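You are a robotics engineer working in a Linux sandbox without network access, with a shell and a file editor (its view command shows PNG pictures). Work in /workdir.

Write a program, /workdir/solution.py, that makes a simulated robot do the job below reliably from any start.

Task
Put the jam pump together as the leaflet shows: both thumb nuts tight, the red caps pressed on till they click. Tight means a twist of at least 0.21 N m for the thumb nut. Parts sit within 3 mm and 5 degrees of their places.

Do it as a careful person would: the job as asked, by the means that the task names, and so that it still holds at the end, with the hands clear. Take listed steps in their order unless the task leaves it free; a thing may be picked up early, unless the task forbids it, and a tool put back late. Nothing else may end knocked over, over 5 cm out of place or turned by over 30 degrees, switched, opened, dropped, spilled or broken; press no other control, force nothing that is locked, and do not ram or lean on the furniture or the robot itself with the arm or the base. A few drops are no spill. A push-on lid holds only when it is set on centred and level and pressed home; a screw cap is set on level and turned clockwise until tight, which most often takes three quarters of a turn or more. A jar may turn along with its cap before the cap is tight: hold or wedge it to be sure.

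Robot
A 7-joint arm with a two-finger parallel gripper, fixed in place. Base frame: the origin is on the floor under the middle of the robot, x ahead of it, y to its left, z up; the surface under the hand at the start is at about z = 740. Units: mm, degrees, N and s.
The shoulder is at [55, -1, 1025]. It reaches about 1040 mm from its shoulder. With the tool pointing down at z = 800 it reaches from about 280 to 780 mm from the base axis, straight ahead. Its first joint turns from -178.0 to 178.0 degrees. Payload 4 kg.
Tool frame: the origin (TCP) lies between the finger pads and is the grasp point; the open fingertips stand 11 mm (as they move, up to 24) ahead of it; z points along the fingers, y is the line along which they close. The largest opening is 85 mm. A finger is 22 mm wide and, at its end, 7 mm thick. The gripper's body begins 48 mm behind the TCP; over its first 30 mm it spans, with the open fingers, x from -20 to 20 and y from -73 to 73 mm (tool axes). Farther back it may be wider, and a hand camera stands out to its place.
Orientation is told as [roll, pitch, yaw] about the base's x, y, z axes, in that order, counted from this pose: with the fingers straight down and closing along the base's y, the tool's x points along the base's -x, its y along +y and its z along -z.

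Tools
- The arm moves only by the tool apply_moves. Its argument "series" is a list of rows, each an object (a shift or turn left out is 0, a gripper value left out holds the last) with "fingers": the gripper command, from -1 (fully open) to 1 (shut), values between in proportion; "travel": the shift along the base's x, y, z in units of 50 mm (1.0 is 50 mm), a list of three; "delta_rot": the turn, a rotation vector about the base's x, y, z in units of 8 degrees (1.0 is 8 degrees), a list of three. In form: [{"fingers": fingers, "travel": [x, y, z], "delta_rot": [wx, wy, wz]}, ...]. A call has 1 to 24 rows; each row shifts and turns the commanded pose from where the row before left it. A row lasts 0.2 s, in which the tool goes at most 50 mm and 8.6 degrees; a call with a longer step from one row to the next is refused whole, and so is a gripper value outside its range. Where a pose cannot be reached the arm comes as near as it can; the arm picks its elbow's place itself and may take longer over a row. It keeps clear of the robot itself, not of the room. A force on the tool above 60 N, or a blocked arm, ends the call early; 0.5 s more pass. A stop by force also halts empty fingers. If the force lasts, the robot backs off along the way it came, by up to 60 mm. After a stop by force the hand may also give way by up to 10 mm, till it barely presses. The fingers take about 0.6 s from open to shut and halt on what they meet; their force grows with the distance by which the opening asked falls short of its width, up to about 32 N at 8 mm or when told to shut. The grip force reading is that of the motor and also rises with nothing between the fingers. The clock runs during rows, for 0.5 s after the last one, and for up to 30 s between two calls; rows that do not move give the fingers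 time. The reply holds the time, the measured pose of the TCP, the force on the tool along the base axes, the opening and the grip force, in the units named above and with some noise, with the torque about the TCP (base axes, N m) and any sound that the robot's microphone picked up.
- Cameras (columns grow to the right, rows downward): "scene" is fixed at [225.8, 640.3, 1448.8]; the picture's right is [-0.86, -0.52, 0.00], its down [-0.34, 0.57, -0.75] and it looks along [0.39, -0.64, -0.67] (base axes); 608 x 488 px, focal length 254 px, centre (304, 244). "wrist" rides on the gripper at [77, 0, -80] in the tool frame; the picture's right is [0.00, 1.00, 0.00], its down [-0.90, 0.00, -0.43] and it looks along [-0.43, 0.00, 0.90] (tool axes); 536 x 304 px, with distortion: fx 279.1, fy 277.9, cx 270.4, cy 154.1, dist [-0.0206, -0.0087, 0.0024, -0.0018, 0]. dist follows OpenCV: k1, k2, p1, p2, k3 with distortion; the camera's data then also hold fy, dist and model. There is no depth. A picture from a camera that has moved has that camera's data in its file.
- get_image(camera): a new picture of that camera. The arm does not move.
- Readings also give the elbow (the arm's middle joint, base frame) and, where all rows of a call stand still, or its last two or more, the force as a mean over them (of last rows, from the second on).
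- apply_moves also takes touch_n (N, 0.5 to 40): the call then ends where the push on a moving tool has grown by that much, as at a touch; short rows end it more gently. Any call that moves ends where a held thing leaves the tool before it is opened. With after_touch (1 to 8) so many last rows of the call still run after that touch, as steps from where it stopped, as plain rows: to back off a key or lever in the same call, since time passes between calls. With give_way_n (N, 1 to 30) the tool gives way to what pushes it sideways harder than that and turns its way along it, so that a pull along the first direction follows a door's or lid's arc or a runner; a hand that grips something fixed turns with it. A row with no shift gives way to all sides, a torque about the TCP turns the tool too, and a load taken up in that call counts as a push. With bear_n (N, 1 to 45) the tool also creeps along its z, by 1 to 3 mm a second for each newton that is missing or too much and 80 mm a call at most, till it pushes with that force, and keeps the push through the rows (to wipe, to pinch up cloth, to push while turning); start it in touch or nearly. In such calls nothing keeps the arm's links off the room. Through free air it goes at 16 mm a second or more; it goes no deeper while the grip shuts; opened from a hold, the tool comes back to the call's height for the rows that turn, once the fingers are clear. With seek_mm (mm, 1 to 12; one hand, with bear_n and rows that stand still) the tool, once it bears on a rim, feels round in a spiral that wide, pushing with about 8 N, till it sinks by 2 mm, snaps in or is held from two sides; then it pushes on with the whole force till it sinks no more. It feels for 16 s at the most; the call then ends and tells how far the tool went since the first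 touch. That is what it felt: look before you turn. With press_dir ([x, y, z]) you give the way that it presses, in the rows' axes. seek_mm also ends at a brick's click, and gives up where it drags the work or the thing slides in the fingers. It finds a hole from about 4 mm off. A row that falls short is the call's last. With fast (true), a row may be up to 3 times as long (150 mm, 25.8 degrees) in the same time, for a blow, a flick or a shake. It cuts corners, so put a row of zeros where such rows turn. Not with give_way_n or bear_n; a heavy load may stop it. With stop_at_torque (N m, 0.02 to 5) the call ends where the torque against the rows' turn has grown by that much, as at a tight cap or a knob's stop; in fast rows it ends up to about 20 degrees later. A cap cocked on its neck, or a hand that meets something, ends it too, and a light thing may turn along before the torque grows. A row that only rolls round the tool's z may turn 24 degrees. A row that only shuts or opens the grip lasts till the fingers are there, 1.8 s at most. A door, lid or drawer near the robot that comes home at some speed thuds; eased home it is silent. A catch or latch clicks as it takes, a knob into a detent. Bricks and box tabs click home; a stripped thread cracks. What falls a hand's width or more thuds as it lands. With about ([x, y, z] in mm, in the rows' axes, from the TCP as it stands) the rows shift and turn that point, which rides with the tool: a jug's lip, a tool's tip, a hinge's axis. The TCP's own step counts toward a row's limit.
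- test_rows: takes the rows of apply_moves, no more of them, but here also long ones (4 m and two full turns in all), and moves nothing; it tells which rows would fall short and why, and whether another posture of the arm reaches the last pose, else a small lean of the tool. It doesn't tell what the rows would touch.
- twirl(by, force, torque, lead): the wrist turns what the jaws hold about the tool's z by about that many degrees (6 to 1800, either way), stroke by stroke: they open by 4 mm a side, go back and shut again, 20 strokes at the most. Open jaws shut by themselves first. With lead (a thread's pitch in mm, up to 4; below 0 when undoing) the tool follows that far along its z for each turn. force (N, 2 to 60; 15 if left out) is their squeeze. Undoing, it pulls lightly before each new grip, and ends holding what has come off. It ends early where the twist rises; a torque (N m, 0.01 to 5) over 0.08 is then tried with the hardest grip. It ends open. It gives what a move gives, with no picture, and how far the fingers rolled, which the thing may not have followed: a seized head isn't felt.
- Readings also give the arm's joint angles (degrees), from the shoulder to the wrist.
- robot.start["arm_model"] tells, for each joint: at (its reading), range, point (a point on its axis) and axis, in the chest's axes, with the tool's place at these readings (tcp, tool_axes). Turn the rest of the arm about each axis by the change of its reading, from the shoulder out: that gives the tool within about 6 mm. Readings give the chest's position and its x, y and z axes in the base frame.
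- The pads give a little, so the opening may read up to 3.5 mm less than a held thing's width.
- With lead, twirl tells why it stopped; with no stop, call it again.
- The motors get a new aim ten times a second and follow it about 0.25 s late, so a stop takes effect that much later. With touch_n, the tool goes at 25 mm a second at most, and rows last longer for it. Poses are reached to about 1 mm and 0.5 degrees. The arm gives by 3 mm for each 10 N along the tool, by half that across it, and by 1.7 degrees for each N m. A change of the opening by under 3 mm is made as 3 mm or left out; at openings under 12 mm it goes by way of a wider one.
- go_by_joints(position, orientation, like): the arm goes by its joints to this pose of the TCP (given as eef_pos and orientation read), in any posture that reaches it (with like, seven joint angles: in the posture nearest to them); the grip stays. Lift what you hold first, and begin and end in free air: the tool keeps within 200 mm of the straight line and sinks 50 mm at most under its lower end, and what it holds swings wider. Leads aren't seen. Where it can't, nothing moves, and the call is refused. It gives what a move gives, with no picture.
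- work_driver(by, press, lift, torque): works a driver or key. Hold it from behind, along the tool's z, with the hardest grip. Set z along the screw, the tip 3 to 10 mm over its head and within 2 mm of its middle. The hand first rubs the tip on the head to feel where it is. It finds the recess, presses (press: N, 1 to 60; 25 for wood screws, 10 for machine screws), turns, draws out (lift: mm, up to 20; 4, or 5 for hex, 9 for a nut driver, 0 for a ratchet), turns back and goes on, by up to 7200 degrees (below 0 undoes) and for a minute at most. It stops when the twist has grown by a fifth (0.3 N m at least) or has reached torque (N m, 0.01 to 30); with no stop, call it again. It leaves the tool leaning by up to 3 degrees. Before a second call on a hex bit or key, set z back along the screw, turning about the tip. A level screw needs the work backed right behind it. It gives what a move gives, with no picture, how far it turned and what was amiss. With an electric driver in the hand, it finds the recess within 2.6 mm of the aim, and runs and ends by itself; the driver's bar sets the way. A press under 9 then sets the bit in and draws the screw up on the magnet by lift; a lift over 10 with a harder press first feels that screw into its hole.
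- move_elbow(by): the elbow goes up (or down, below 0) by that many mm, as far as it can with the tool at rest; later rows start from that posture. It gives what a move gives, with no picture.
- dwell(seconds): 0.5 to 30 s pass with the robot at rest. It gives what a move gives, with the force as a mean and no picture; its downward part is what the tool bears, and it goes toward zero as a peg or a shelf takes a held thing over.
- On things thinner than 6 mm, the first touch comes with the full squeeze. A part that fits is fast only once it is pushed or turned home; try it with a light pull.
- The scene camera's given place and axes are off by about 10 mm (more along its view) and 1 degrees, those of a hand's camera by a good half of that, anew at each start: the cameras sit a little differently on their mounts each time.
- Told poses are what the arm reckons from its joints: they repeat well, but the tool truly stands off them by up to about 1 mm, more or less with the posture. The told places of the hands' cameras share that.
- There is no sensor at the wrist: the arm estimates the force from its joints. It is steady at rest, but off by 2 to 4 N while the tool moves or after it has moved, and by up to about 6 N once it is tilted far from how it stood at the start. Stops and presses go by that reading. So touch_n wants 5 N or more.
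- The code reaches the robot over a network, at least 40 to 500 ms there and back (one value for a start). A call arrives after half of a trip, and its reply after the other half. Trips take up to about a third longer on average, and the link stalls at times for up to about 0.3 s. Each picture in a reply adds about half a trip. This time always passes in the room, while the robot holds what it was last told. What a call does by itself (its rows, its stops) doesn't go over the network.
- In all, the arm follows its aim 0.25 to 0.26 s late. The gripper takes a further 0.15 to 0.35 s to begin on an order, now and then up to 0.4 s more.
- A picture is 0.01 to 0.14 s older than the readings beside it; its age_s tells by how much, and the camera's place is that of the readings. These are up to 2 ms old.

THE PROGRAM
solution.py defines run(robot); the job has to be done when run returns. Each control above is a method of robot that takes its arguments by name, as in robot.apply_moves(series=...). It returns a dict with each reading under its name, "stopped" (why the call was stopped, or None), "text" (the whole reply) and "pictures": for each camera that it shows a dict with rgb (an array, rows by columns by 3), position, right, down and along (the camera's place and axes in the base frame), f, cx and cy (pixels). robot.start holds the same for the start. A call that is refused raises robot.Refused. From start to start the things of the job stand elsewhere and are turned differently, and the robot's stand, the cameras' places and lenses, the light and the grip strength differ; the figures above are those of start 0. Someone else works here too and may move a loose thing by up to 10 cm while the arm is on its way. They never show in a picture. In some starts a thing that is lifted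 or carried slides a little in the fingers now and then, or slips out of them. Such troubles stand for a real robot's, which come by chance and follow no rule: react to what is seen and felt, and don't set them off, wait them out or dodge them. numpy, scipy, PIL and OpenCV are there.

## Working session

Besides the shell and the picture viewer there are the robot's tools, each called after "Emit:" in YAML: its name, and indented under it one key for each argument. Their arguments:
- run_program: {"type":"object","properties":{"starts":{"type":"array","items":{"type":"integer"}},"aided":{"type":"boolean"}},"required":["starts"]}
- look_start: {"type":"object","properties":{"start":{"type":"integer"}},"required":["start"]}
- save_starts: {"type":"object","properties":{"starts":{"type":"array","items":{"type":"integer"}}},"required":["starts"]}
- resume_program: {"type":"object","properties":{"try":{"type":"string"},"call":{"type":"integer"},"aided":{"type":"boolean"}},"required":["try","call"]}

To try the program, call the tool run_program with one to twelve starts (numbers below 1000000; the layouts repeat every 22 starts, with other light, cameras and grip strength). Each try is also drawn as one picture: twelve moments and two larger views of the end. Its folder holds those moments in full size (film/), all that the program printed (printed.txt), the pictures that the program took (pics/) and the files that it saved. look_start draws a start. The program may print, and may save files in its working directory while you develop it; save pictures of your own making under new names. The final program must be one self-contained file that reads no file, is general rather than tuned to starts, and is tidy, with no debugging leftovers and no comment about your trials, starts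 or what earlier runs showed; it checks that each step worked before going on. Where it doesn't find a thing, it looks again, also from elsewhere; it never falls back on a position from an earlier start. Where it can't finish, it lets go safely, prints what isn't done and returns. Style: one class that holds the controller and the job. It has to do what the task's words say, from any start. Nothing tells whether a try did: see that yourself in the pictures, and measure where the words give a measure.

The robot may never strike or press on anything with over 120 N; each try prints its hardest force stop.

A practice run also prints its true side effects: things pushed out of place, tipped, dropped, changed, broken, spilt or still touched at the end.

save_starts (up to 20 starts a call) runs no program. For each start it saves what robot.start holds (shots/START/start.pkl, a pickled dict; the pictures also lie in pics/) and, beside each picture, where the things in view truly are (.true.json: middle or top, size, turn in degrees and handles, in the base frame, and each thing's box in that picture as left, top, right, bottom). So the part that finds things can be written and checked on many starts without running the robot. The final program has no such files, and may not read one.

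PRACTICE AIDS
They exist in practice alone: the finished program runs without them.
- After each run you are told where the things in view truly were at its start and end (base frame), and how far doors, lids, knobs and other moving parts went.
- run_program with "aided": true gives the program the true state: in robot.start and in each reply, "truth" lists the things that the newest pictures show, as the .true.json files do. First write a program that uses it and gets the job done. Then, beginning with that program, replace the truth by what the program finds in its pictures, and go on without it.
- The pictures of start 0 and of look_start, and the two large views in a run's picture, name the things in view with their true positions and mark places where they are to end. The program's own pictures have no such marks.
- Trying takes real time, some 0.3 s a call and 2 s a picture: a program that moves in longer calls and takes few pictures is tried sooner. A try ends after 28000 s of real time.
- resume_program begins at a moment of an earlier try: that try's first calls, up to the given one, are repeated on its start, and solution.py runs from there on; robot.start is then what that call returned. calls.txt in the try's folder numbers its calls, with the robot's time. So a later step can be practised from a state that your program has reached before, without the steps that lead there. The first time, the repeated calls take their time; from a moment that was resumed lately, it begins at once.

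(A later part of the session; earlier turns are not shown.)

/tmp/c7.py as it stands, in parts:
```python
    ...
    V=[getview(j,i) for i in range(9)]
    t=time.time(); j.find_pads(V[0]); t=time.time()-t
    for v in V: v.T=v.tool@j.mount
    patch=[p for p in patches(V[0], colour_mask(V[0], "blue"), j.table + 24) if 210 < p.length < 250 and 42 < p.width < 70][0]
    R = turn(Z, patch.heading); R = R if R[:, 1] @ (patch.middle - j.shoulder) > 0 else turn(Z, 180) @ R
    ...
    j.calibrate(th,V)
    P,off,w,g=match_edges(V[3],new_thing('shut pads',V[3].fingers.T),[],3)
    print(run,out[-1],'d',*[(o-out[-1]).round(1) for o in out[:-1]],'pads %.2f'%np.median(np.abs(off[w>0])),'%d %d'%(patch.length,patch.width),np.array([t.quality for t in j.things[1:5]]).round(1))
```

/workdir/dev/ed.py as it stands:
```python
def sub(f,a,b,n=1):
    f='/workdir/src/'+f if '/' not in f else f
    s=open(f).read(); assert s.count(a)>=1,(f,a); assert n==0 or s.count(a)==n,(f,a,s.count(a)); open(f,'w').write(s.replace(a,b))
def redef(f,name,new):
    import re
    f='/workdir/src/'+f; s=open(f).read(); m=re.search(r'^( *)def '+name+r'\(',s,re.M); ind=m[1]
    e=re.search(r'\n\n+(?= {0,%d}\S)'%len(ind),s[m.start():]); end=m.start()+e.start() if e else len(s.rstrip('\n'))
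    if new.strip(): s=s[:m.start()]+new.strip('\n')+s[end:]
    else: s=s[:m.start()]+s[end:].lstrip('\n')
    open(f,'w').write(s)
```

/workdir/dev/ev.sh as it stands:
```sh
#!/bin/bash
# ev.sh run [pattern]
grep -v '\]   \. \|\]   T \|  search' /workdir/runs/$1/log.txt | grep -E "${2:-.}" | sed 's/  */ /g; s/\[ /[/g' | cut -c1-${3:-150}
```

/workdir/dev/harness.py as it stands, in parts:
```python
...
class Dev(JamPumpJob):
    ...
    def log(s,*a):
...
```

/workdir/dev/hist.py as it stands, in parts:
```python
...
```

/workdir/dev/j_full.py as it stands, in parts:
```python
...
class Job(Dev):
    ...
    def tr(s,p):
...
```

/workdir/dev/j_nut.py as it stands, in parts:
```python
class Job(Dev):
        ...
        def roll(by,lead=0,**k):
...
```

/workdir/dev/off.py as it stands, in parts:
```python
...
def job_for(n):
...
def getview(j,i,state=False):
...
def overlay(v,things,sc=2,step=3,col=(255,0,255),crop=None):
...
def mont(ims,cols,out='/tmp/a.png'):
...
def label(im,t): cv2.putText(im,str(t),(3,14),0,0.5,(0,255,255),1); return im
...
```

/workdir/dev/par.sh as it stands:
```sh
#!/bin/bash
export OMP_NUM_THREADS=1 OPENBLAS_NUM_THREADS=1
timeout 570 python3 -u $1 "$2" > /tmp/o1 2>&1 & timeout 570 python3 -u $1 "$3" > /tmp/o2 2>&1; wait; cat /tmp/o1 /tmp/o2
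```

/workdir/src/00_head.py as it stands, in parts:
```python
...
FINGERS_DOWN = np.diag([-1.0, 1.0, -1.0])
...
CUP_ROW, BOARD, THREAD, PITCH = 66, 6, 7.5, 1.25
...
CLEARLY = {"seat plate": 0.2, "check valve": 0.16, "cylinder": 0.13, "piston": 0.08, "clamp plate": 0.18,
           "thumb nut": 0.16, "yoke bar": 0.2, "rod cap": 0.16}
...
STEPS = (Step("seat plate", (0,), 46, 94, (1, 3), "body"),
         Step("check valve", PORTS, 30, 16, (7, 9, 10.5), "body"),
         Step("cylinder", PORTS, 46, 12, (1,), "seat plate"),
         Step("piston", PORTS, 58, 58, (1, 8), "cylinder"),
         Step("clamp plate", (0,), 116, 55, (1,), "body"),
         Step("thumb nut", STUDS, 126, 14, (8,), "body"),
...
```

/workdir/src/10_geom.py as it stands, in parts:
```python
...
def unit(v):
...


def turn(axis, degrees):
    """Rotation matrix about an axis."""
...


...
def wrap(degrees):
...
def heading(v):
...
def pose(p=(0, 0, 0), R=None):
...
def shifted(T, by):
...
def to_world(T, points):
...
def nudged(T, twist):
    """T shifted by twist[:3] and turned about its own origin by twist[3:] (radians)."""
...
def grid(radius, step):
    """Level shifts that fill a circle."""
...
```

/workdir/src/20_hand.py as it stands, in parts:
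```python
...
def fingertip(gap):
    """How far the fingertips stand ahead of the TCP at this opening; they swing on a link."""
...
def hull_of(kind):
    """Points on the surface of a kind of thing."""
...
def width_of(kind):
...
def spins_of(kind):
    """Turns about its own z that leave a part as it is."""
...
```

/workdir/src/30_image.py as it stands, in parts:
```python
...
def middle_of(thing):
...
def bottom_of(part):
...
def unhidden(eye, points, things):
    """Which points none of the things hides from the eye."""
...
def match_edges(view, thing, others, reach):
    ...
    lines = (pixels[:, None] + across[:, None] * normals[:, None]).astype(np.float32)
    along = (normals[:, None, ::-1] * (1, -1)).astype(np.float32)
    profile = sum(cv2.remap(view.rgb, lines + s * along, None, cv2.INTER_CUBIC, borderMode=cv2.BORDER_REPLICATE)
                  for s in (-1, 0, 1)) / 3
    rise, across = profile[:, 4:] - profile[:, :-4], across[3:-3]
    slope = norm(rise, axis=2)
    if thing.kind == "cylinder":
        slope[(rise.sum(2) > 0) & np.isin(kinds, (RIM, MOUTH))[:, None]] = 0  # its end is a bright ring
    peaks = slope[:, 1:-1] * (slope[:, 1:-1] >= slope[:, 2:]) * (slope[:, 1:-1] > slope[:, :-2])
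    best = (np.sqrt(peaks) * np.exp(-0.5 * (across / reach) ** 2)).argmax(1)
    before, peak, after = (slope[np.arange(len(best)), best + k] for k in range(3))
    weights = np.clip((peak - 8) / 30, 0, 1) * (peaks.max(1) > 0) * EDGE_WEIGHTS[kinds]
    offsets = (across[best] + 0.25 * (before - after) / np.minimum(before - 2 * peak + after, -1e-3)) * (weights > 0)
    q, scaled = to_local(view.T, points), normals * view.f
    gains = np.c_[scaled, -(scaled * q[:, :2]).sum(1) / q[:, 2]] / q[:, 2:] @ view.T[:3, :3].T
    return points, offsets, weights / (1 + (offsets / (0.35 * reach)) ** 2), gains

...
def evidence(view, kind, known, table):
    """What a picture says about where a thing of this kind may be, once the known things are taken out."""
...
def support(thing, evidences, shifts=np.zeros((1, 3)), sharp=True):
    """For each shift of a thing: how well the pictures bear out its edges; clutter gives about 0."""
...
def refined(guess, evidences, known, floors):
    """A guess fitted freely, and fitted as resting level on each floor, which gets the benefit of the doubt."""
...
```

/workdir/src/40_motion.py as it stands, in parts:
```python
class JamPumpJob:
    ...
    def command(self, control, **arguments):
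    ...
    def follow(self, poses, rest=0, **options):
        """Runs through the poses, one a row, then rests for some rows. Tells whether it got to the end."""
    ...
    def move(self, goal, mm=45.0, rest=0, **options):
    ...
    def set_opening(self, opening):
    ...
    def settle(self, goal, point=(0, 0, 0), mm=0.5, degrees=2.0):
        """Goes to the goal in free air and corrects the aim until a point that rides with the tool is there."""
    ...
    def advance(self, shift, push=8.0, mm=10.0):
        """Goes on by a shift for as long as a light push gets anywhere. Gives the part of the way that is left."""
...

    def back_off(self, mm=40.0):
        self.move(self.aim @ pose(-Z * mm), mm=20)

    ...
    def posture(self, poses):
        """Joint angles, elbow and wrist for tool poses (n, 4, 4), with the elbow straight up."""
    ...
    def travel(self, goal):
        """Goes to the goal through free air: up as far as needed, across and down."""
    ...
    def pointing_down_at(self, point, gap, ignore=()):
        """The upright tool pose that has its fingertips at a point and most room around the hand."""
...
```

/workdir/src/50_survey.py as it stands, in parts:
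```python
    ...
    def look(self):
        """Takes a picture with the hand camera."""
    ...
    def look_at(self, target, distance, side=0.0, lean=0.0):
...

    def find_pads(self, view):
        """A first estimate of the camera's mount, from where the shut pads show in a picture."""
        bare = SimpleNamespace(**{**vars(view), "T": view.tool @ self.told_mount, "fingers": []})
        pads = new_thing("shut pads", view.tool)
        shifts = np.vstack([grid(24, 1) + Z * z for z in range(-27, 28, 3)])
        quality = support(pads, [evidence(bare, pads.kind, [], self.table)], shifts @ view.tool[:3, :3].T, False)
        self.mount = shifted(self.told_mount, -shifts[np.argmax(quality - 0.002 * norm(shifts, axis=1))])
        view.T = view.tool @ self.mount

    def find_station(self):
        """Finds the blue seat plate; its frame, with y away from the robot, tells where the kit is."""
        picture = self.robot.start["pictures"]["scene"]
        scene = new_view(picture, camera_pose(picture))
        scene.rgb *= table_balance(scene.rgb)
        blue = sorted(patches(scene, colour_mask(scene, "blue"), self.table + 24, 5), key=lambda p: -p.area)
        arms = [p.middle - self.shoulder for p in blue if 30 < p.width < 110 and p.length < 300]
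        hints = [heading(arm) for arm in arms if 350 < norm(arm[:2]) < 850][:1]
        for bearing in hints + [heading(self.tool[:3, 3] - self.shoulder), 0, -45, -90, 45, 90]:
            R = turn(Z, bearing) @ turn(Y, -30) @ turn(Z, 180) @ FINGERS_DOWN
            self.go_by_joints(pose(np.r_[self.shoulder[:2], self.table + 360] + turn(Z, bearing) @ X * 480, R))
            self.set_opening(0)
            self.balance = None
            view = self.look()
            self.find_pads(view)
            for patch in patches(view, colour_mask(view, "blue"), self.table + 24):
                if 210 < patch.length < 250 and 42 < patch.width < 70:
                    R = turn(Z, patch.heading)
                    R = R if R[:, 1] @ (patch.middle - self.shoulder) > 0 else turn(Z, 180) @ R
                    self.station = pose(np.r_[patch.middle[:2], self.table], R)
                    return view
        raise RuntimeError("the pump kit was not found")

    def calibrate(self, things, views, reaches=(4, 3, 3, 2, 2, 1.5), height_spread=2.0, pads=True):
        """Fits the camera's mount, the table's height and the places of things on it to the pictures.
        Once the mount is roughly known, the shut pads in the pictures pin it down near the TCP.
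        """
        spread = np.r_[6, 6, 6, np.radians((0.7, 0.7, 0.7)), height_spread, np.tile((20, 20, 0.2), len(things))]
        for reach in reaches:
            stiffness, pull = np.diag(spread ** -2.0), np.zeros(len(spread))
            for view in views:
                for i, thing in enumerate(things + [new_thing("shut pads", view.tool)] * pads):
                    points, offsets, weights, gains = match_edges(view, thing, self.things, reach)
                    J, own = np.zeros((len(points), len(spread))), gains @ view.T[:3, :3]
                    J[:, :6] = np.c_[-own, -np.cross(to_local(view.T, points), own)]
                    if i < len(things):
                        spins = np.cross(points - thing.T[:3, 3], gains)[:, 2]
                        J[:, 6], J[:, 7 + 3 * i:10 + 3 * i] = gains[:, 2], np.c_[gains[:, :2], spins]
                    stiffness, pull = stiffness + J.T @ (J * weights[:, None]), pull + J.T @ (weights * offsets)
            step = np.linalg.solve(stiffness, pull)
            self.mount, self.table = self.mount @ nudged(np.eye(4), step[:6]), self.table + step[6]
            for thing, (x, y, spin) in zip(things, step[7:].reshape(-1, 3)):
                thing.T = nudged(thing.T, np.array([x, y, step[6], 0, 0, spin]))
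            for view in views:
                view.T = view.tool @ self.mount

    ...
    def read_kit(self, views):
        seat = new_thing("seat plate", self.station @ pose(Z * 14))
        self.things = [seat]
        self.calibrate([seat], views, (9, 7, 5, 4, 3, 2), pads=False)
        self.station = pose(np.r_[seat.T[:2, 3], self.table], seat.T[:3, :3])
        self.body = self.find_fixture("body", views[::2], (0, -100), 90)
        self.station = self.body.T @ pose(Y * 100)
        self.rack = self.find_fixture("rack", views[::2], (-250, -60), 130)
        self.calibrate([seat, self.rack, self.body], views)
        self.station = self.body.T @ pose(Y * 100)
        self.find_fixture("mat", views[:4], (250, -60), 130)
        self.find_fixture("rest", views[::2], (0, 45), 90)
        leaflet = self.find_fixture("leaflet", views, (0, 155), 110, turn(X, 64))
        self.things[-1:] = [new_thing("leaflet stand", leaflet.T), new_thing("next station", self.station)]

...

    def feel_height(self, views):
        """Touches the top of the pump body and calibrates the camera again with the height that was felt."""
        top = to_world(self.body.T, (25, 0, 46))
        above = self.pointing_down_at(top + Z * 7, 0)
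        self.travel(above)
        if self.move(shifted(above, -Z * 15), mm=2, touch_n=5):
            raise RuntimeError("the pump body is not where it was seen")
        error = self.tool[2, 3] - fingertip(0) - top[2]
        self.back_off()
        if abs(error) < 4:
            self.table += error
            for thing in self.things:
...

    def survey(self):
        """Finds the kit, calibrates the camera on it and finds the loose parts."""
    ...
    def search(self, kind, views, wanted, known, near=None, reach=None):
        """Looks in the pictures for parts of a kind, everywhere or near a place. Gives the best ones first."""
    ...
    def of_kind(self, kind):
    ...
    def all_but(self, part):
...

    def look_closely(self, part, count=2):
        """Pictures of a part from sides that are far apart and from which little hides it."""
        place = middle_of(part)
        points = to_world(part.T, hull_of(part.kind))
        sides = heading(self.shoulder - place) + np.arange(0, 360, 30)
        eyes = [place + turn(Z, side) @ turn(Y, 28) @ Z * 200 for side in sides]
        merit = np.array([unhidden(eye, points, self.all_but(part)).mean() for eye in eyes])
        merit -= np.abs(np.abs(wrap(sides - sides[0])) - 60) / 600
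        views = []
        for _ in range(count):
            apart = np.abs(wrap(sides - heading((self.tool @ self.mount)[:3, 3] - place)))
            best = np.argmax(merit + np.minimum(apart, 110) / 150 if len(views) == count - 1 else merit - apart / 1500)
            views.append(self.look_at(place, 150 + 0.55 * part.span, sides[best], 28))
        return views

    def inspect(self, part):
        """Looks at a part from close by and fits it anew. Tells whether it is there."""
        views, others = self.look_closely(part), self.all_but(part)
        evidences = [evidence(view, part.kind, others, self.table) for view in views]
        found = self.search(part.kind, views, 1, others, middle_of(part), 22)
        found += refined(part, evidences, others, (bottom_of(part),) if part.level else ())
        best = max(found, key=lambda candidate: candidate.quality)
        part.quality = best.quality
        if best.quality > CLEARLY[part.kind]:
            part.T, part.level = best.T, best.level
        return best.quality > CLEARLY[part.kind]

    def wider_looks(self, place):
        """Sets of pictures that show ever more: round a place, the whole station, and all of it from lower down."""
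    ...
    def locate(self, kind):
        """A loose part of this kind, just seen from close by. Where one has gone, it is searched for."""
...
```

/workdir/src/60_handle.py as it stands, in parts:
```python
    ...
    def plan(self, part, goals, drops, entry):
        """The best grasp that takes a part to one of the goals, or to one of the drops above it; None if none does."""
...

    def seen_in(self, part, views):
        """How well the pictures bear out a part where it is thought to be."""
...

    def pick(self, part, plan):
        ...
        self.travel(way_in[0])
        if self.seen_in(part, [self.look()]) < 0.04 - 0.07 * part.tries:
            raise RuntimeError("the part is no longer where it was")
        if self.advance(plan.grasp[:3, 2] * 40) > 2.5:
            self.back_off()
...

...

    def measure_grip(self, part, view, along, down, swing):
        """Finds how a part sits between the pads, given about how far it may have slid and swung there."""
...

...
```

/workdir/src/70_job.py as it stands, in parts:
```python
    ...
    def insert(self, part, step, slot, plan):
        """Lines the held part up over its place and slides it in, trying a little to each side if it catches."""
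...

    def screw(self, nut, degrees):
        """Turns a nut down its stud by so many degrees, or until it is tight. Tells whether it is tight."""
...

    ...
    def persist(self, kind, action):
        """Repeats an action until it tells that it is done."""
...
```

```bash
cd /workdir && sed -i 's/fingers\.T/tool/g' /tmp/c7.py /tmp/c6.py && dev/par.sh /tmp/c7.py 014_start2,0,1,2,3,4,5,6,7,8,9,10 11,12,13,14,15,16,17,18,19,20,21 | sed 's/  */ /g'
```

```text
014_start2 [ 3.66 -2.7 -1.48 -2.11] d [-6.7 -0.9 -0.2 2.1] [-1.7 -0.8 0.6 -0.5] [-0. 0. 0. 0.] pads 0.21 230 57 [0.7 1.8 0.6 0.2]
0 [ 4.18 -0.55 -10.67 -0.34] d [-6.2 1.3 4.4 0.3] [-0.6 1.8 -0.9 1. ] [-0. 0. -0. 0.] pads 0.12 228 58 [0.6 1.6 0.9 0.1]
1 [ 2.8 -4.7 -10.01 -0.46] d [ 7.2 -4.9 2.1 0.5] [ 1.2 2.1 -1.8 1.7] [-0. 0. 0. -0.] pads 0.17 229 59 [0.7 1.7 0.7 0.1]
2 [ 3.7 -3.03 -1.84 -1.25] d [-6.7 -0.6 0.1 1.2] [-0.4 1.4 -0.9 0.9] [-0. 0. -0. 0.] pads 0.17 230 57 [0.7 1.7 0.6 0.2]
3 [ 0.17 -1.39 -0.23 -0.09] d [-6.2 -3.5 1.2 0.1] [-0. 0.3 -0.3 0.3] [-0. -0. -0. 0.] pads 0.09 230 58 [ 0.6 2.1 0.5 -0. ]
4 [ 2.28 -9.49 -1.66 -0.35] d [-6.3 0.1 0.5 0.4] [ 0.2 1. -1.4 1.1] [-0. -0. -0. -0.] pads 0.27 230 59 [ 0.5 1.5 0.6 -0.1]
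5 [-0.66 1.73 -5.13 -0.73] d [-6.3 -1. -1.1 0.7] [ 0.7 0.4 -0.6 0.6] [ 0. -0. -0. 0.] pads 0.10 230 57 [ 0.5 2.5 0.8 -0.1]
6 [-0.47 -1.53 -0.15 -0.08] d [ 6.5 -3.4 1.1 0.1] [ 0.7 1.8 -1.2 1.3] [-0. -0. -0. 0.] pads 0.07 230 58 [0.8 2.1 0.8 0.1]
7 [ -4.3 2.26 -12.39 0.02] d [ 7.3 1.1 0.7 -0. ] [ 0.2 1.7 -1.2 1.1] [ 0. 0. -0. -0.] pads 0.09 229 58 [0.5 2.1 0.8 0. ]
8 [-7.8 -6.16 -3.5 -0.05] d [7.8 3.1 5.3 0.1] [ 0.3 2.1 -1.4 1.3] [ 0.1 1. -0.6 0.7] pads 0.29 227 58 [ 0.4 2. 0.7 -0.1]
9 [-1.43 -0.04 0.35 -0.32] d [-5.6 -3.6 -2.1 0.3] [ 0.8 0.2 -0.1 0.1] [-0. -0. -0. 0.] pads 0.12 231 58 [0.5 1.4 0.8 0.2]
10 [-4.6 -1.95 7.32 -0.26] d [-5.4 -2.5 -2.8 0.3] [ 0.4 -2.6 1.1 -1.7] [-0. -1. 0.8 -0.9] pads 0.08 231 58 [ 0.4 1.7 0.6 -0.1]
11 [ 0.81 -11.99 -0.59 -0.28] d [-5.8 0.4 1.7 0.3] [ 1.2 0.8 -1.1 1. ] [-0. -0. -0. -0.] pads 0.14 229 58 [0.7 2.1 0.8 0.1]
12 [-3.6 0.31 -5.06 -0.41] d [ 6.6 -4.3 6.5 0.4] [ 0.2 1.3 -1. 1.1] [ 0. 0. -0. 0.] pads 0.17 227 58 [ 0.6 1.8 0.4 -0.2]
13 [-2.04 -2.34 -4.34 0.67] d [-5. 2. 7.5 -0.7] [ 0.7 0.5 -0.6 0.7] [-0. -0. -0. 0.] pads 0.18 226 58 [0.6 1.7 0.5 0.2]
14 [-0.59 -4.36 -8.64 0.37] d [-6.4 -3.8 4.8 -0.4] [ 0.3 -0.1 -0.1 0. ] [-0. 0. 0. -0.] pads 0.16 228 58 [0.4 1.8 0.8 0. ]
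15 [-1.83 0.8 -4.8 -1.14] d [ 6.8 -4.9 -0.5 1.1] [ 0.6 0.6 -0.5 0.6] [-0. -0. -0. 0.] pads 0.11 230 59 [ 0.7 2. 0.8 -0.1]
16 [ 0.29 5.4 -3.96 0.07] d [-7.3 -1.2 -7.3 -0.1] [ 0.7 0.6 -0.3 0.3] [-0. -0. -0. 0.] pads 0.21 234 60 [ 0.3 1.6 0.8 -0. ]
17 [-1.04 -0.95 12.06 -0.56] d [-6.9 0.7 -2.2 0.6] [ 0.7 -0.7 -0. -0.2] [-0. -0. -0. 0.] pads 0.09 232 59 [ 0.6 2.2 0.7 -0.3]
18 [-3.77 1.58 6.38 -0.55] d [-5.2 1.8 5.2 0.5] [ 0. 0.2 -0.4 0.3] [-0. -0. -0. 0.] pads 0.31 228 58 [0.4 1.4 0.4 0.2]
19 [ 1.37 0.59 10.97 -0.09] d [-5.4 -0.9 -1.1 0.1] [ 1. 1.8 -1.5 1.4] [-0. -0. -0. 0.] pads 0.09 229 58 [0.8 2. 0.7 0.2]
20 [1.55 0.36 8.92 0.16] d [-6.6 -0.2 -2.2 -0.2] [-1.1 0.3 -0.4 0.4] [-0. -0. -0. 0.] pads 0.12 231 59 [0.6 1.9 0.8 0.2]
21 [ 2.18 -3.65 4.55 -0.1 ] d [-7.2 -1.6 -0.4 0.1] [-0.5 0.3 -0.6 0.5] [-0. -0. -0. 0.] pads 0.13 230 57 [0.7 1.8 0.7 0.2]
```

```bash
cd /workdir && python3 - <<'E'
exec(open('dev/ed.py').read())
redef('50_survey.py','find_pads','')
sub('50_survey.py','            self.find_pads(view)\n','')
sub('30_image.py','''    peaks = slope[:, 1:-1] *''','''    if thing.kind == "seat plate" and reach > 5:
        slope[rise[..., 0] - rise[..., 2] < 15] = 0  # the blue ends there
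    peaks = slope[:, 1:-1] *''')
sub('50_survey.py','(9, 7, 5, 4, 3, 2), pads=False','(26, 18, 12, 8, 6, 4, 3, 2), pads=False')
sub('50_survey.py','reaches=(4, 3, 3, 2, 2, 1.5)','reaches=(5, 5, 4, 3, 3, 2, 1.5)')
s=open('/tmp/c7.py').read()
s=s.replace("t=time.time(); j.find_pads(V[0]); t=time.time()-t","rng=np.random.default_rng(); j.mount=nudged(j.mount,np.r_[14*unit(rng.normal(size=3)),np.radians(1.2)*unit(rng.normal(size=3))])").replace("210 < p.length < 250 and 42 < p.width < 70","200 < p.length < 260 and 42 < p.width < 75")
open('/tmp/c7.py','w').write(s)
E
dev/par.sh /tmp/c7.py 014_start2,0,1,2,3,4,5,6,7,8,9,10 11,12,13,14,15,16,17,18,19,20,21 | sed 's/  */ /g'
```

```text
014_start2 [ 3.66 -2.7 -1.48 -2.1 ] d [-0.4 -3.2 13.7 2.1] [-1.7 -0.8 0.7 -0.5] [-0. 0. 0. 0.] pads 0.22 222 55 [0.7 1.8 0.6 0.2]
0 [ 4.18 -0.55 -10.68 -0.33] d [-17.5 -3. 8.2 0.3] [-0.6 1.8 -0.9 1. ] [-0. -0. -0. 0.] pads 0.12 226 58 [0.6 1.6 0.9 0.1]
1 [ 2.81 -4.69 -10. -0.46] d [ 3.8 9.4 21.4 0.5] [ 1.2 2.1 -1.8 1.7] [-0. 0. 0. -0.] pads 0.17 217 56 [0.7 1.7 0.7 0.1]
2 [ 3.69 -3.03 -1.83 -1.24] d [ 0.1 -2.5 14.1 1.2] [-0.4 1.4 -0.9 0.9] [-0. 0. -0. 0.] pads 0.16 223 56 [0.7 1.7 0.6 0.2]
3 [ 0.17 -1.4 -0.24 -0.07] d [-7.5 12. 5.7 0.1] [-0. 0.3 -0.3 0.3] [-0. 0. -0. 0.] pads 0.09 227 57 [ 0.6 2.1 0.5 -0. ]
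4 [ 2.28 -9.49 -1.66 -0.35] d [ 8.4 8.7 -7.4 0.4] [ 0.2 1. -1.4 1.1] [-0. -0. -0. -0.] pads 0.27 234 60 [ 0.5 1.5 0.6 -0.1]
5 [-0.66 1.73 -5.14 -0.72] d [ 3. 3.5 -7.6 0.7] [ 0.7 0.4 -0.6 0.6] [ 0. -0. -0. 0.] pads 0.09 232 57 [ 0.5 2.5 0.8 -0.1]
6 [-0.47 -1.52 -0.15 -0.09] d [-2.7 -3.1 13. 0.1] [ 0.7 1.8 -1.2 1.3] [-0. -0. -0. 0.] pads 0.07 223 56 [0.8 2.1 0.8 0.1]
7 [ -4.3 2.26 -12.4 0.04] d [ 15.4 -10.7 14.1 -0. ] [ 0.2 1.7 -1.2 1.1] [ 0. 0. 0. -0.] pads 0.09 224 56 [0.5 2.1 0.8 0. ]
8 [-7.8 -6.16 -3.5 -0.05] d [ 3.3 -0.6 -7.9 0. ] [ 0.3 2.1 -1.4 1.3] [ 0. 0. -0. -0.] pads 0.28 235 60 [ 0.4 2. 0.7 -0.1]
9 [-1.43 -0.04 0.35 -0.31] d [ -2.5 0.2 -13.8 0.3] [ 0.9 0.2 -0.1 0.1] [-0. -0. -0. 0.] pads 0.11 239 60 [0.5 1.4 0.8 0.1]
10 [-4.6 -1.95 7.32 -0.25] d [14.4 0. 2.5 0.3] [ 0.4 -2.5 1.1 -1.7] [ 0. 0. 0. -0.] pads 0.09 227 57 [ 0.4 1.7 0.6 -0.1]
11 [ 0.81 -12. -0.59 -0.29] d [ 4.7 13.4 13.4 0.3] [ 1.2 0.8 -1.1 1. ] [ 0. -0. -0. 0.] pads 0.14 222 56 [0.7 2.1 0.8 0.1]
12 [-3.6 0.31 -5.07 -0.4 ] d [ 4.6 -13.5 0.5 0.4] [ 0.2 1.3 -1. 1.1] [-0. 0. 0. 0.] pads 0.16 231 59 [ 0.6 1.8 0.4 -0.2]
13 [-2.03 -2.34 -4.33 0.67] d [-6.8 5.1 14.8 -0.7] [ 0.7 0.5 -0.6 0.7] [-0. -0. -0. 0.] pads 0.18 222 57 [0.6 1.7 0.5 0.2]
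14 [-0.59 -4.35 -8.63 0.36] d [-9.9 3.7 17.9 -0.4] [ 0.3 -0.1 -0.1 0. ] [ 0. 0. 0. -0.] pads 0.16 220 56 [0.4 1.8 0.8 0. ]
15 [-1.82 0.8 -4.8 -1.14] d [-8.2 -1.8 -4.9 1.1] [ 0.6 0.6 -0.5 0.6] [-0. -0. -0. 0.] pads 0.11 231 59 [ 0.7 2. 0.8 -0.1]
16 [ 0.3 5.4 -3.95 0.07] d [-6. -6.9 -8.7 -0.1] [ 0.7 0.6 -0.4 0.3] [-0. -0. -0. 0.] pads 0.22 234 60 [ 0.3 1.6 0.8 -0. ]
17 [-1.04 -0.96 12.06 -0.56] d [ -1.8 7.8 -24. 0.6] [ 0.7 -0.7 -0. -0.2] [-0. -0. -0. 0.] pads 0.09 243 61 [ 0.6 2.2 0.7 -0.3]
18 [-3.77 1.59 6.38 -0.54] d [12. -3.4 4.8 0.5] [ 0. 0.2 -0.4 0.3] [-0. -0. -0. 0.] pads 0.31 228 58 [0.4 1.4 0.4 0.2]
19 [ 1.36 0.59 10.98 -0.09] d [ 1. -1.1 -24.8 0.1] [ 1. 1.8 -1.5 1.4] [-0. -0. -0. 0.] pads 0.09 242 61 [0.8 2. 0.7 0.2]
20 [1.55 0.36 8.92 0.17] d [-5.8 -8.8 1.5 -0.2] [-1.1 0.2 -0.3 0.3] [-0. -0. 0. -0.] pads 0.12 230 59 [0.6 1.9 0.8 0.2]
21 [ 2.17 -3.65 4.55 -0.1 ] d [-6.9 -0.2 8.1 0.1] [-0.5 0.3 -0.6 0.5] [-0. -0. -0. 0.] pads 0.13 226 57 [0.7 1.8 0.7 0.2]
```

```bash
cd /workdir && python3 - <<'E'
exec(open('dev/ed.py').read())
sub('50_survey.py','210 < patch.length < 250 and 42 < patch.width < 70','200 < patch.length < 260 and 42 < patch.width < 75')
E
dev/ev.sh 014_start18 . 140 | awk '/ATTEMPT cyl/{f=1} /ATTEMPT thumb/{f=0} f' | grep -v "GRIP\|piston\|ATTEMPT" | sed 's/ yaw.*//' | head -34; echo; dev/ev.sh 014_start18 . 140 | awk '/ATTEMPT thumb/{f=1} f' | sed 's/ yaw.*//' | tail -22;  python3 dev/hist.py 014_start10 "rod cap" | cut -c1-60 | head -6; dev/ev.sh 014_start10 TROUBLE | head -3
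```

```text
[134 263s p45] INSPECT True cylinde [426.48 122.24 757.31] ax90.0 h-3.8 q0.15L ERR [0.48 -0.76 0.31] tilt 90
[134 263s p45] PLAN cylinder 1s cost 6.2 grip [67.04 0. 21.92] pitch -80 drop 1 span 36 q [25. 33. 0. 133. 43. 7. -71.]
[136 268s p46] SEEN 0.13 ERR [0.48 -0.76 0.31] tilt 90
[152 294s p50] CHECK cylinde [524.74 49.74 820.06] ax0.0 h-90.0 q0.29L [0.83 -0.06 0. ] ERR [-0.26 0.74 -0.94] tilt 0
[156 302s p52] INSPECT True cylinde [386.37 268.32 774.06] ax0.0 h-0.0 q0.52L ERR [-0.63 0.32 -0.94] tilt 0
[156 302s p52] PLAN cylinder 0s cost 0.2 grip [-0. 0. 51.98] pitch 0 drop 1 span 36 q [39. 36. 0. 110. -0. 33. 66.]
[158 304s p53] SEEN 0.25 ERR [-0.63 0.32 -0.94] tilt 0
[175 327s p57] CHECK cylinde [524.75 1.4 820.06] ax0.0 h-90.0 q0.23L [-0.82 -0.06 0. ] ERR [-0.25 0.4 -0.94] tilt 0
[185 347s p62] INSPECT False cylinde [555.53 178.49 777.94] ax90.0 h164.4 q-0.09L ERR [-33.47 7.49 13.94] tilt 90
[189 354s p64] INSPECT False cylinde [651.52 267.42 836.56] ax90.0 h166.4 q-0.08L ERR [62.52 96.42 72.56] tilt 90
[193 362s p66] INSPECT True cylinde [588.03 172.61 763.31] ax90.0 h77.9 q0.14L ERR [-0.97 1.61 -0.69] tilt 90
[193 362s p66] PLAN cylinder 0s cost 4.3 grip [56.21 0. 20.01] pitch -80 drop 1 span 36 q [11. 47. 0. 90. -15. 39. 78.]
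[195 365s p67] SEEN -0.07 ERR [-0.97 1.61 -0.69] tilt 90
[195 365s p67] TROUBLE the part is no longer where it was
[200 374s p69] INSPECT True cylinde [588.19 172.06 763.31] ax90.0 h75.7 q0.14L ERR [-0.81 1.06 -0.69] tilt 90
[200 374s p69] PLAN cylinder 0s cost 4.9 grip [56.21 0. 20.01] pitch -80 drop 1 span 36 q [11. 47. 0. 91. -15. 39. 76.]
[202 381s p70] SEEN -0.06 ERR [-0.81 1.06 -0.69] tilt 90
[220 409s p74] CHECK cylinde [524.51 -49.48 820.06] ax0.0 h-90.0 q0.21L [0.06 -0.3 0. ] 
[226 422s p77] SEEN 0.12 [16.7, 47.5, -3.7, 64.6, 3.0, 67.6, -35.3]
[246 456s p84] SEEN 0.1 [23.1, 51.6, -1.4, 57.9, 1.3, 70.9, -53.7]
[266 490s p91] SEEN 0.09 [26.1, 55.2, -6.4, 48.5, 5.4, 76.5, -60.7]
[288 523s p97] INSPECT True clamp p [692.17 0.8 780.5 ] ax80.8 h89.9 q0.44f ERR [-21.83 0.8 21.5 ] tilt 0
[288 523s p97] PLAN clamp plate 0s None
[288 523s p97] PLAN clamp plate 0s None
[288 523s p97] TROUBLE the part cannot be gripped where it is
[292 531s p99] INSPECT True clamp p [713.82 0.63 758.56] ax0.0 h90.0 q0.32L ERR [-0.18 0.63 -0.44] tilt 0
[292 531s p99] PLAN clamp plate 0s cost 1.7 grip [0.87 0. 18.17] pitch -10 drop 1 span 48 q [5. 63. 0. 53. 11. 65. 80.]
[294 536s p100] SEEN 0.07 ERR [-0.18 0.63 -0.44] tilt 0
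[311 560s p104] CHECK clamp p [524.91 0.78 860.56] ax0.0 h-90.0 q0.28L [-0.21 0.1 0. ] ERR [-0.09 -0.22 -0.44] tilt 0

[315 570s p106] PLAN thumb nut 0s cost 3.6 grip [16.34 0. 24.24] pitch -50 drop 8 span 29 q [-24. 41. -0. 107. 2. 27. -30.]
[317 573s p107] SEEN 0.15 ERR [0.47 0.14 -0.2 ] tilt 52
[322 578s p108] GRIP 0 d [0.44 0.14 0.02] rot [0. 0.04 0. ] q [0.04] ERR [0.4 -0.45 -0.21] tilt 52
[326 587s p109] GRIP 3 d [-0.14 0.09 0.47] rot [0. 0.26 0. ] q [0.04] ERR [0.58 0.82 -0.32] tilt 3
[343 762s p110] CHECK thumb n [524.42 98.4 876.27] ax0.0 h-90.0 q0.38L [0.18 -0.38 0.7 ] ERR [-0.58 0.4 -0.73] tilt 0
[343 762s p110] TROUBLE the arm stopped on its way: out of reach
[345 773s p110] ATTEMPT thumb nut
[349 779s p112] INSPECT True thumb n [525.01 98.48 875.56] ax0.0 h0.0 q0.47L ERR [0.01 0.48 -1.44] tilt 0
[352 785s p114] CHECK thumb n [525.33 98.74 875.56] ax0.0 h0.0 q0.48L [-0.17 0.53 0. ] ERR [0.33 0.74 -1.44] tilt 0
[352 785s p114] ATTEMPT thumb nut
[356 794s p116] INSPECT True thumb n [703.21 -351.51 749.56] ax0.0 h0.0 q0.49L ERR [0.21 0.49 -0.44] tilt 0
[356 794s p116] PLAN thumb nut 0s cost 2.0 grip [2.34 0. 28.85] pitch -10 drop 8 span 29 q [-25. 70. -0. 38. 8. 66. 127.]
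[359 801s p117] SEEN -0.66 ERR [-13.79 71.49 -0.44] tilt 0
[359 801s p117] TROUBLE the part is no longer where it was
[359 801s p117] ATTEMPT thumb nut
[363 808s p119] INSPECT False thumb n [703.21 -351.51 749.56] ax0.0 h0.0 q-0.71L ERR [-13.79 71.49 -0.44] tilt 0
[373 823s p124] INSPECT True thumb n [716.91 -422.09 748.85] ax3.1 h0.0 q0.46f ERR [-0.09 0.91 -1.15] tilt 0
[373 823s p124] PLAN thumb nut 0s cost 2.7 grip [-7.62 0. 28.25] pitch 20 drop 8 span 29 q [-31. 70. -0. 40. 5. 54. -16.]
[375 826s p125] SEEN 0.32 ERR [-0.09 0.91 -1.15] tilt 0
[380 832s p126] GRIP 0 d [1.41 -0.13 0.86] rot [-0. 7.99 0. ] q [0.16] ERR [0.24 1. -1.58] tilt 0
[383 838s p127] GRIP 3 d [-0.02 -0.07 0. ] rot [-0. -0.02 0. ] q [0.] ERR [0.13 0.22 -0.99] tilt 5
[403 1012s p129] CHECK thumb n [525.18 -98. 875.57] ax0.0 h-90.0 q0.45L [0.57 0.36 0. ] ERR [0.18 0. -1.43] tilt 0
p000 3 rod cap [318.0, -830.0, 748.0] -170.0 0 [19.0, 19.0, 
p000 3 rod cap [237.0, -422.0, 748.0] 174.0 0 [19.0, 19.0, 1
p001 5 rod cap [273.0, -402.0, 748.0] 124.0 0 [19.0, 19.0, 1
p041 127 rod cap [287.0, -451.0, 748.0] 156.0 0 [19.0, 19.0,
p127 443 rod cap [237.0, -423.0, 749.0] 174.0 0 [19.0, 19.0,
p128 446 rod cap [371.0, -442.0, 936.0] -112.0 1 [19.0, 19.0
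[125 232s p41] TROUBLE the part slipped out of the fingers
[228 403s p75] TROUBLE the part is no longer where it was
[433 1448s p124] TROUBLE the part cannot be gripped where it is
```

```bash
cd /workdir && cat > /tmp/v1.py <<'E'
exec(open('/workdir/dev/off.py').read())
j=job_for('014_start18'); ims=[]
for ids,st,c in (((43,44,45),45,(426,122,757)),((64,65,66),66,(588,172,763))):
    getview(j,st,True); part=min(j.of_kind('cylinder'),key=lambda t:norm(middle_of(t)-c))
    for i in ids:
        v=getview(j,i); q=support(part,[evidence(v,'cylinder',j.all_but(part),j.table)])[0]
        ims.append(label(overlay(v,[part],sc=2,step=6,crop=(middle_of(part),380)),round(q,2)))
mont(ims,3)
E
python3 /tmp/v1.py
```

```text
(no output)
```

View /tmp/a.png

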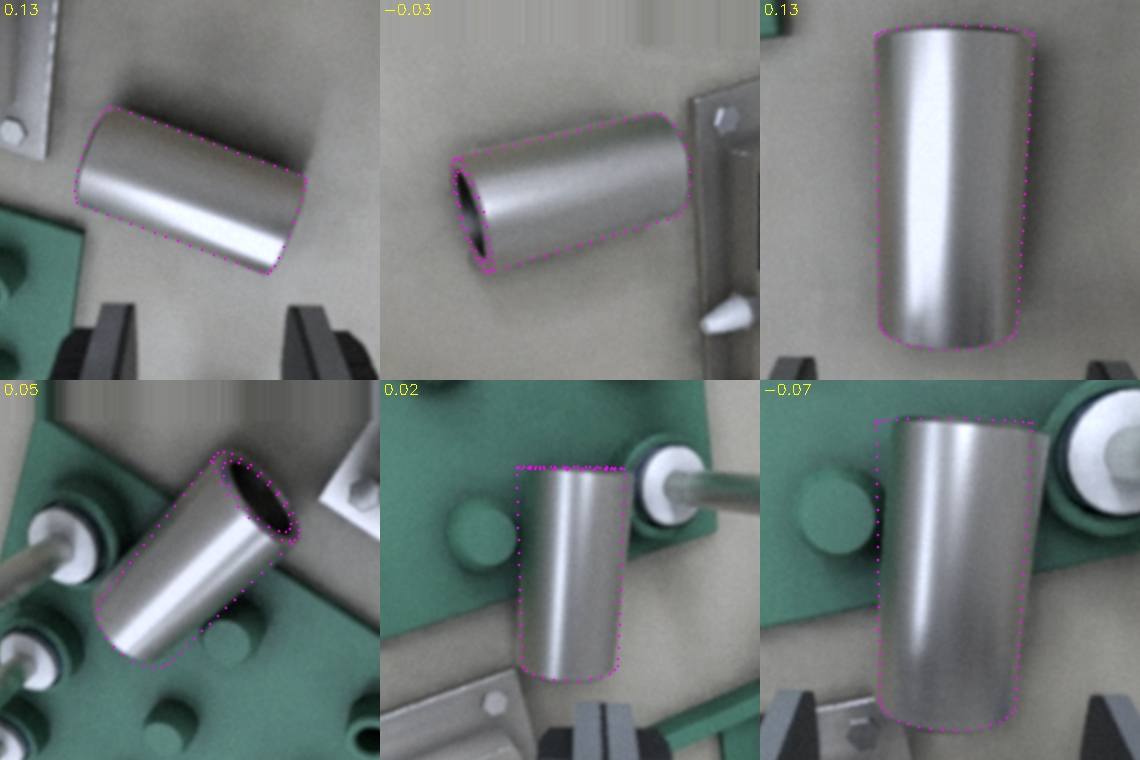

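```bash
cd /workdir && python3 - <<'E'
exec(open('dev/ed.py').read())
redef('50_survey.py','look_closely','''
    def look_closely(self, part, count=2):
        """Pictures of a part from sides that are far apart and from which little hides it.
        A lying cylinder mirrors the table with its flanks, so it is looked at from its ends.
        """
        place = middle_of(part)
        points = to_world(part.T, hull_of(part.kind))
        sides = heading(self.shoulder - place) + np.arange(0, 360, 30)
        lying = part.kind == "cylinder" and abs(part.T[2, 2]) < 0.6
        lean = 42 if lying else 28
        ways = np.array([turn(Z, side) @ turn(Y, lean) @ Z for side in sides])
        merit = np.array([unhidden(place + 200 * way, points, self.all_but(part)).mean() for way in ways])
        merit += 1.5 * lying * np.abs(ways @ part.T[:3, 2]) - np.abs(np.abs(wrap(sides - sides[0])) - 60) / 600
        views = []
        for _ in range(count):
            apart = np.abs(wrap(sides - heading((self.tool @ self.mount)[:3, 3] - place)))
            best = np.argmax(merit + np.minimum(apart, 110) / 150 if len(views) == count - 1 else merit - apart / 1500)
            views.append(self.look_at(place, 150 + 0.55 * part.span, sides[best], lean))
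        return views
''')
redef('50_survey.py','inspect','''
    def inspect(self, part):
        """Looks at a part from close by and fits it anew. Tells whether it is there."""
        views, others = self.look_closely(part), self.all_but(part)
        evidences = [evidence(view, part.kind, others, self.table) for view in views]
        found = self.search(part.kind, views, 1, others, middle_of(part), 22)
        found += refined(part, evidences, others, (bottom_of(part),) if part.level else ())
        clear = [candidate for candidate in found if candidate.quality > CLEARLY[part.kind]]
        if clear:
            best = max(clear, key=lambda seen: seen.quality - 0.007 * norm(middle_of(seen) - middle_of(part)))
            part.T, part.level, part.quality = best.T, best.level, best.quality
        return bool(clear)
''')
redef('50_survey.py','feel_height','''
    def feel(self, point, leeway=7.0):
        """Touches a surface with the shut fingers. Gives how far it lies above a point."""
        self.opening = 0
        self.travel(self.pointing_down_at(point + Z * leeway, 0))
        left = self.advance(-Z * (leeway + 7), push=5, mm=2)
        height = self.tool[2, 3] - fingertip(0) - point[2]
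        self.back_off(20)
        if left < 1.5:
            raise RuntimeError("nothing is felt where it should be")
        return height

    def feel_height(self, views):
        """Touches the top of the pump body and calibrates the camera again with the height that was felt."""
        error = self.feel(to_world(self.body.T, (25, 0, 46)))
        if abs(error) < 4:
            self.table += error
            for thing in self.things:
                thing.T = shifted(thing.T, Z * error)
            self.calibrate([*self.of_kind("seat plate"), self.rack, self.body], views, (2, 1.5, 1.5), 1e-3)
            self.station = self.body.T @ pose(Y * 100)
''')
redef('60_handle.py','seen_in','''
    def sighted(self, part):
        """Looks whether a part is still under the hand. Gives the small shift with which it shows from here."""
        shifts = grid(4, 0.5)
        quality = support(part, [evidence(self.look(), part.kind, self.all_but(part), self.table)], shifts)
        quality -= 0.03 * norm(shifts, axis=1)
        if quality.max() < 0.02 - 0.07 * part.tries:
            raise RuntimeError("the part is no longer where it was")
        return shifts[quality.argmax()]
''')
sub('60_handle.py','''        if self.seen_in(part, [self.look()]) < 0.04 - 0.07 * part.tries:
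            raise RuntimeError("the part is no longer where it was")
''','''        shift = self.sighted(part)
        if norm(shift) > 0.8:
            plan.grasp = shifted(plan.grasp, shift)
            self.move(shifted(self.aim, shift))
''')
sub('40_motion.py','''    def back_off(self''','''    def roll(self, degrees, lead=0.0, pace=23.5, **options):
        """Rolls the tool about its z, following a thread of this lead. Gives how many degrees it got."""
        start, steps = self.tool, np.linspace(0, degrees, int(abs(degrees) / pace) + 2)[1:]
        if self.follow([self.aim @ pose(Z * lead * a / 360, turn(Z, a)) for a in steps], **options):
            return degrees
        return degrees / 2 + wrap(heading(self.tool[:3, 0] @ start[:3, :3]) - degrees / 2)

    def back_off(self''')
sub('70_job.py','''    def screw(self''','''    def reach_round(self, nut, stroke):
        """Puts the open fingers round a nut on its stud, with the wrist wound up for a stroke of so many degrees."""
        width = width_of(nut.kind)
        self.opening = width + 11
        grasp = pose(nut.T[:3, 3] + Z * (8.5 + fingertip(width)), FINGERS_DOWN)
        grasp = grasp @ pose(R=turn(Z, self.posture(grasp[None])[0][0, 6] - stroke / 2))
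        self.travel(shifted(grasp, Z * 30))
        self.settle(shifted(grasp, Z * 16))
        if self.advance(-Z * 16) > 2.5:
            self.back_off()
            raise RuntimeError("the fingers do not get round the nut")

    def screw(self''')
s=open('dev/j_full.py').read()
a=s.index("    def seen_in"); b=s.index("    def measure_grip")
s=s[:a]+'''    def sighted(s,p):
        try: r=super().sighted(p)
        except RuntimeError: s.log('SEEN no',s.tr(p)); raise
        s.log('SEEN',r,s.tr(p)); return r
    def feel(s,*a):
        r=super().feel(*a); s.log('FEEL',round(r,2)); return r
'''+s[b:]
open('dev/j_full.py','w').write(s)
open('dev/j_nut2.py','w').write(s+'''
Full=Job
class Job(Full):
    MAXREAL=1300
    def run(s):
        s.survey()
        step=STEPS[5]; slot=s.body.T@pose((98,0,126))
        def put():
            part=s.locate('thumb nut'); plan=s.plan(part,slot@spins_of(step.kind),step.drops,step.entry); s.pick(part,plan); s.insert(part,step,slot,plan); s.nut=part; return True
        s.persist('thumb nut',put); nut=s.nut
        def N():
            r=s.command('get_image',camera='wrist'); return [(t['centre'][2],t['yaw'],t['tilt']) for t in r['truth'] if t['name']=='thumb nut' and t['centre'][2]>800]
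        top=to_world(slot,Z*20)
        s.feel(top,11); s.log('N',N())
        s.reach_round(nut,280)
        for k in range(5):
            s.set_opening(0); g=s.roll(280,PITCH,stop_at_torque=0.35); F=s.reply['gripper_force']; s.set_opening(40); s.roll(-g); s.log('N',round(g),F,N())
        s.back_off(); h=s.feel(top,11); nut.T=shifted(slot,Z*h)
        s.reach_round(nut,120)
        def stroke(lim,by,pace):
            s.set_opening(0); g=s.roll(by,PITCH,pace,stop_at_torque=lim); T=[s.reply['ft_torque'][2]]
            s.set_opening(40); T+=[s.reply['ft_torque'][2]]; s.roll(-g); s.log('N',lim,pace,round(g),T,N())
        for lim,pace in ((0.15,6),(0.2,6),(0.2,12),(0.2,23),(0.25,12),(0.25,23)): stroke(lim,120,pace)
        s.roll(-80)
        for k in range(3): stroke(0.3,280,12)
        s.roll(80)
        for lim in (0.2,0.2,0.25,0.25,0.3,0.3,0.35,0.4,0.5): stroke(lim,50,6)
        for k in range(2):
            s.set_opening(0); T=[]
            for i in range(4): s.command('dwell',seconds=0.5); T.append(s.reply['ft_torque'][2])
            s.roll(8,0,2); T.append('|'); T.append(s.reply['ft_torque'][2])
            for i in range(4): s.command('dwell',seconds=0.5); T.append(s.reply['ft_torque'][2])
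            s.set_opening(40); T.append('|')
            for i in range(4): s.command('dwell',seconds=0.5); T.append(s.reply['ft_torque'][2])
            s.log('N static',T)
        s.back_off(); s.feel(top,11)
''')
E
dev/build.sh j_nut2
```

```text
1672 solution.py
```

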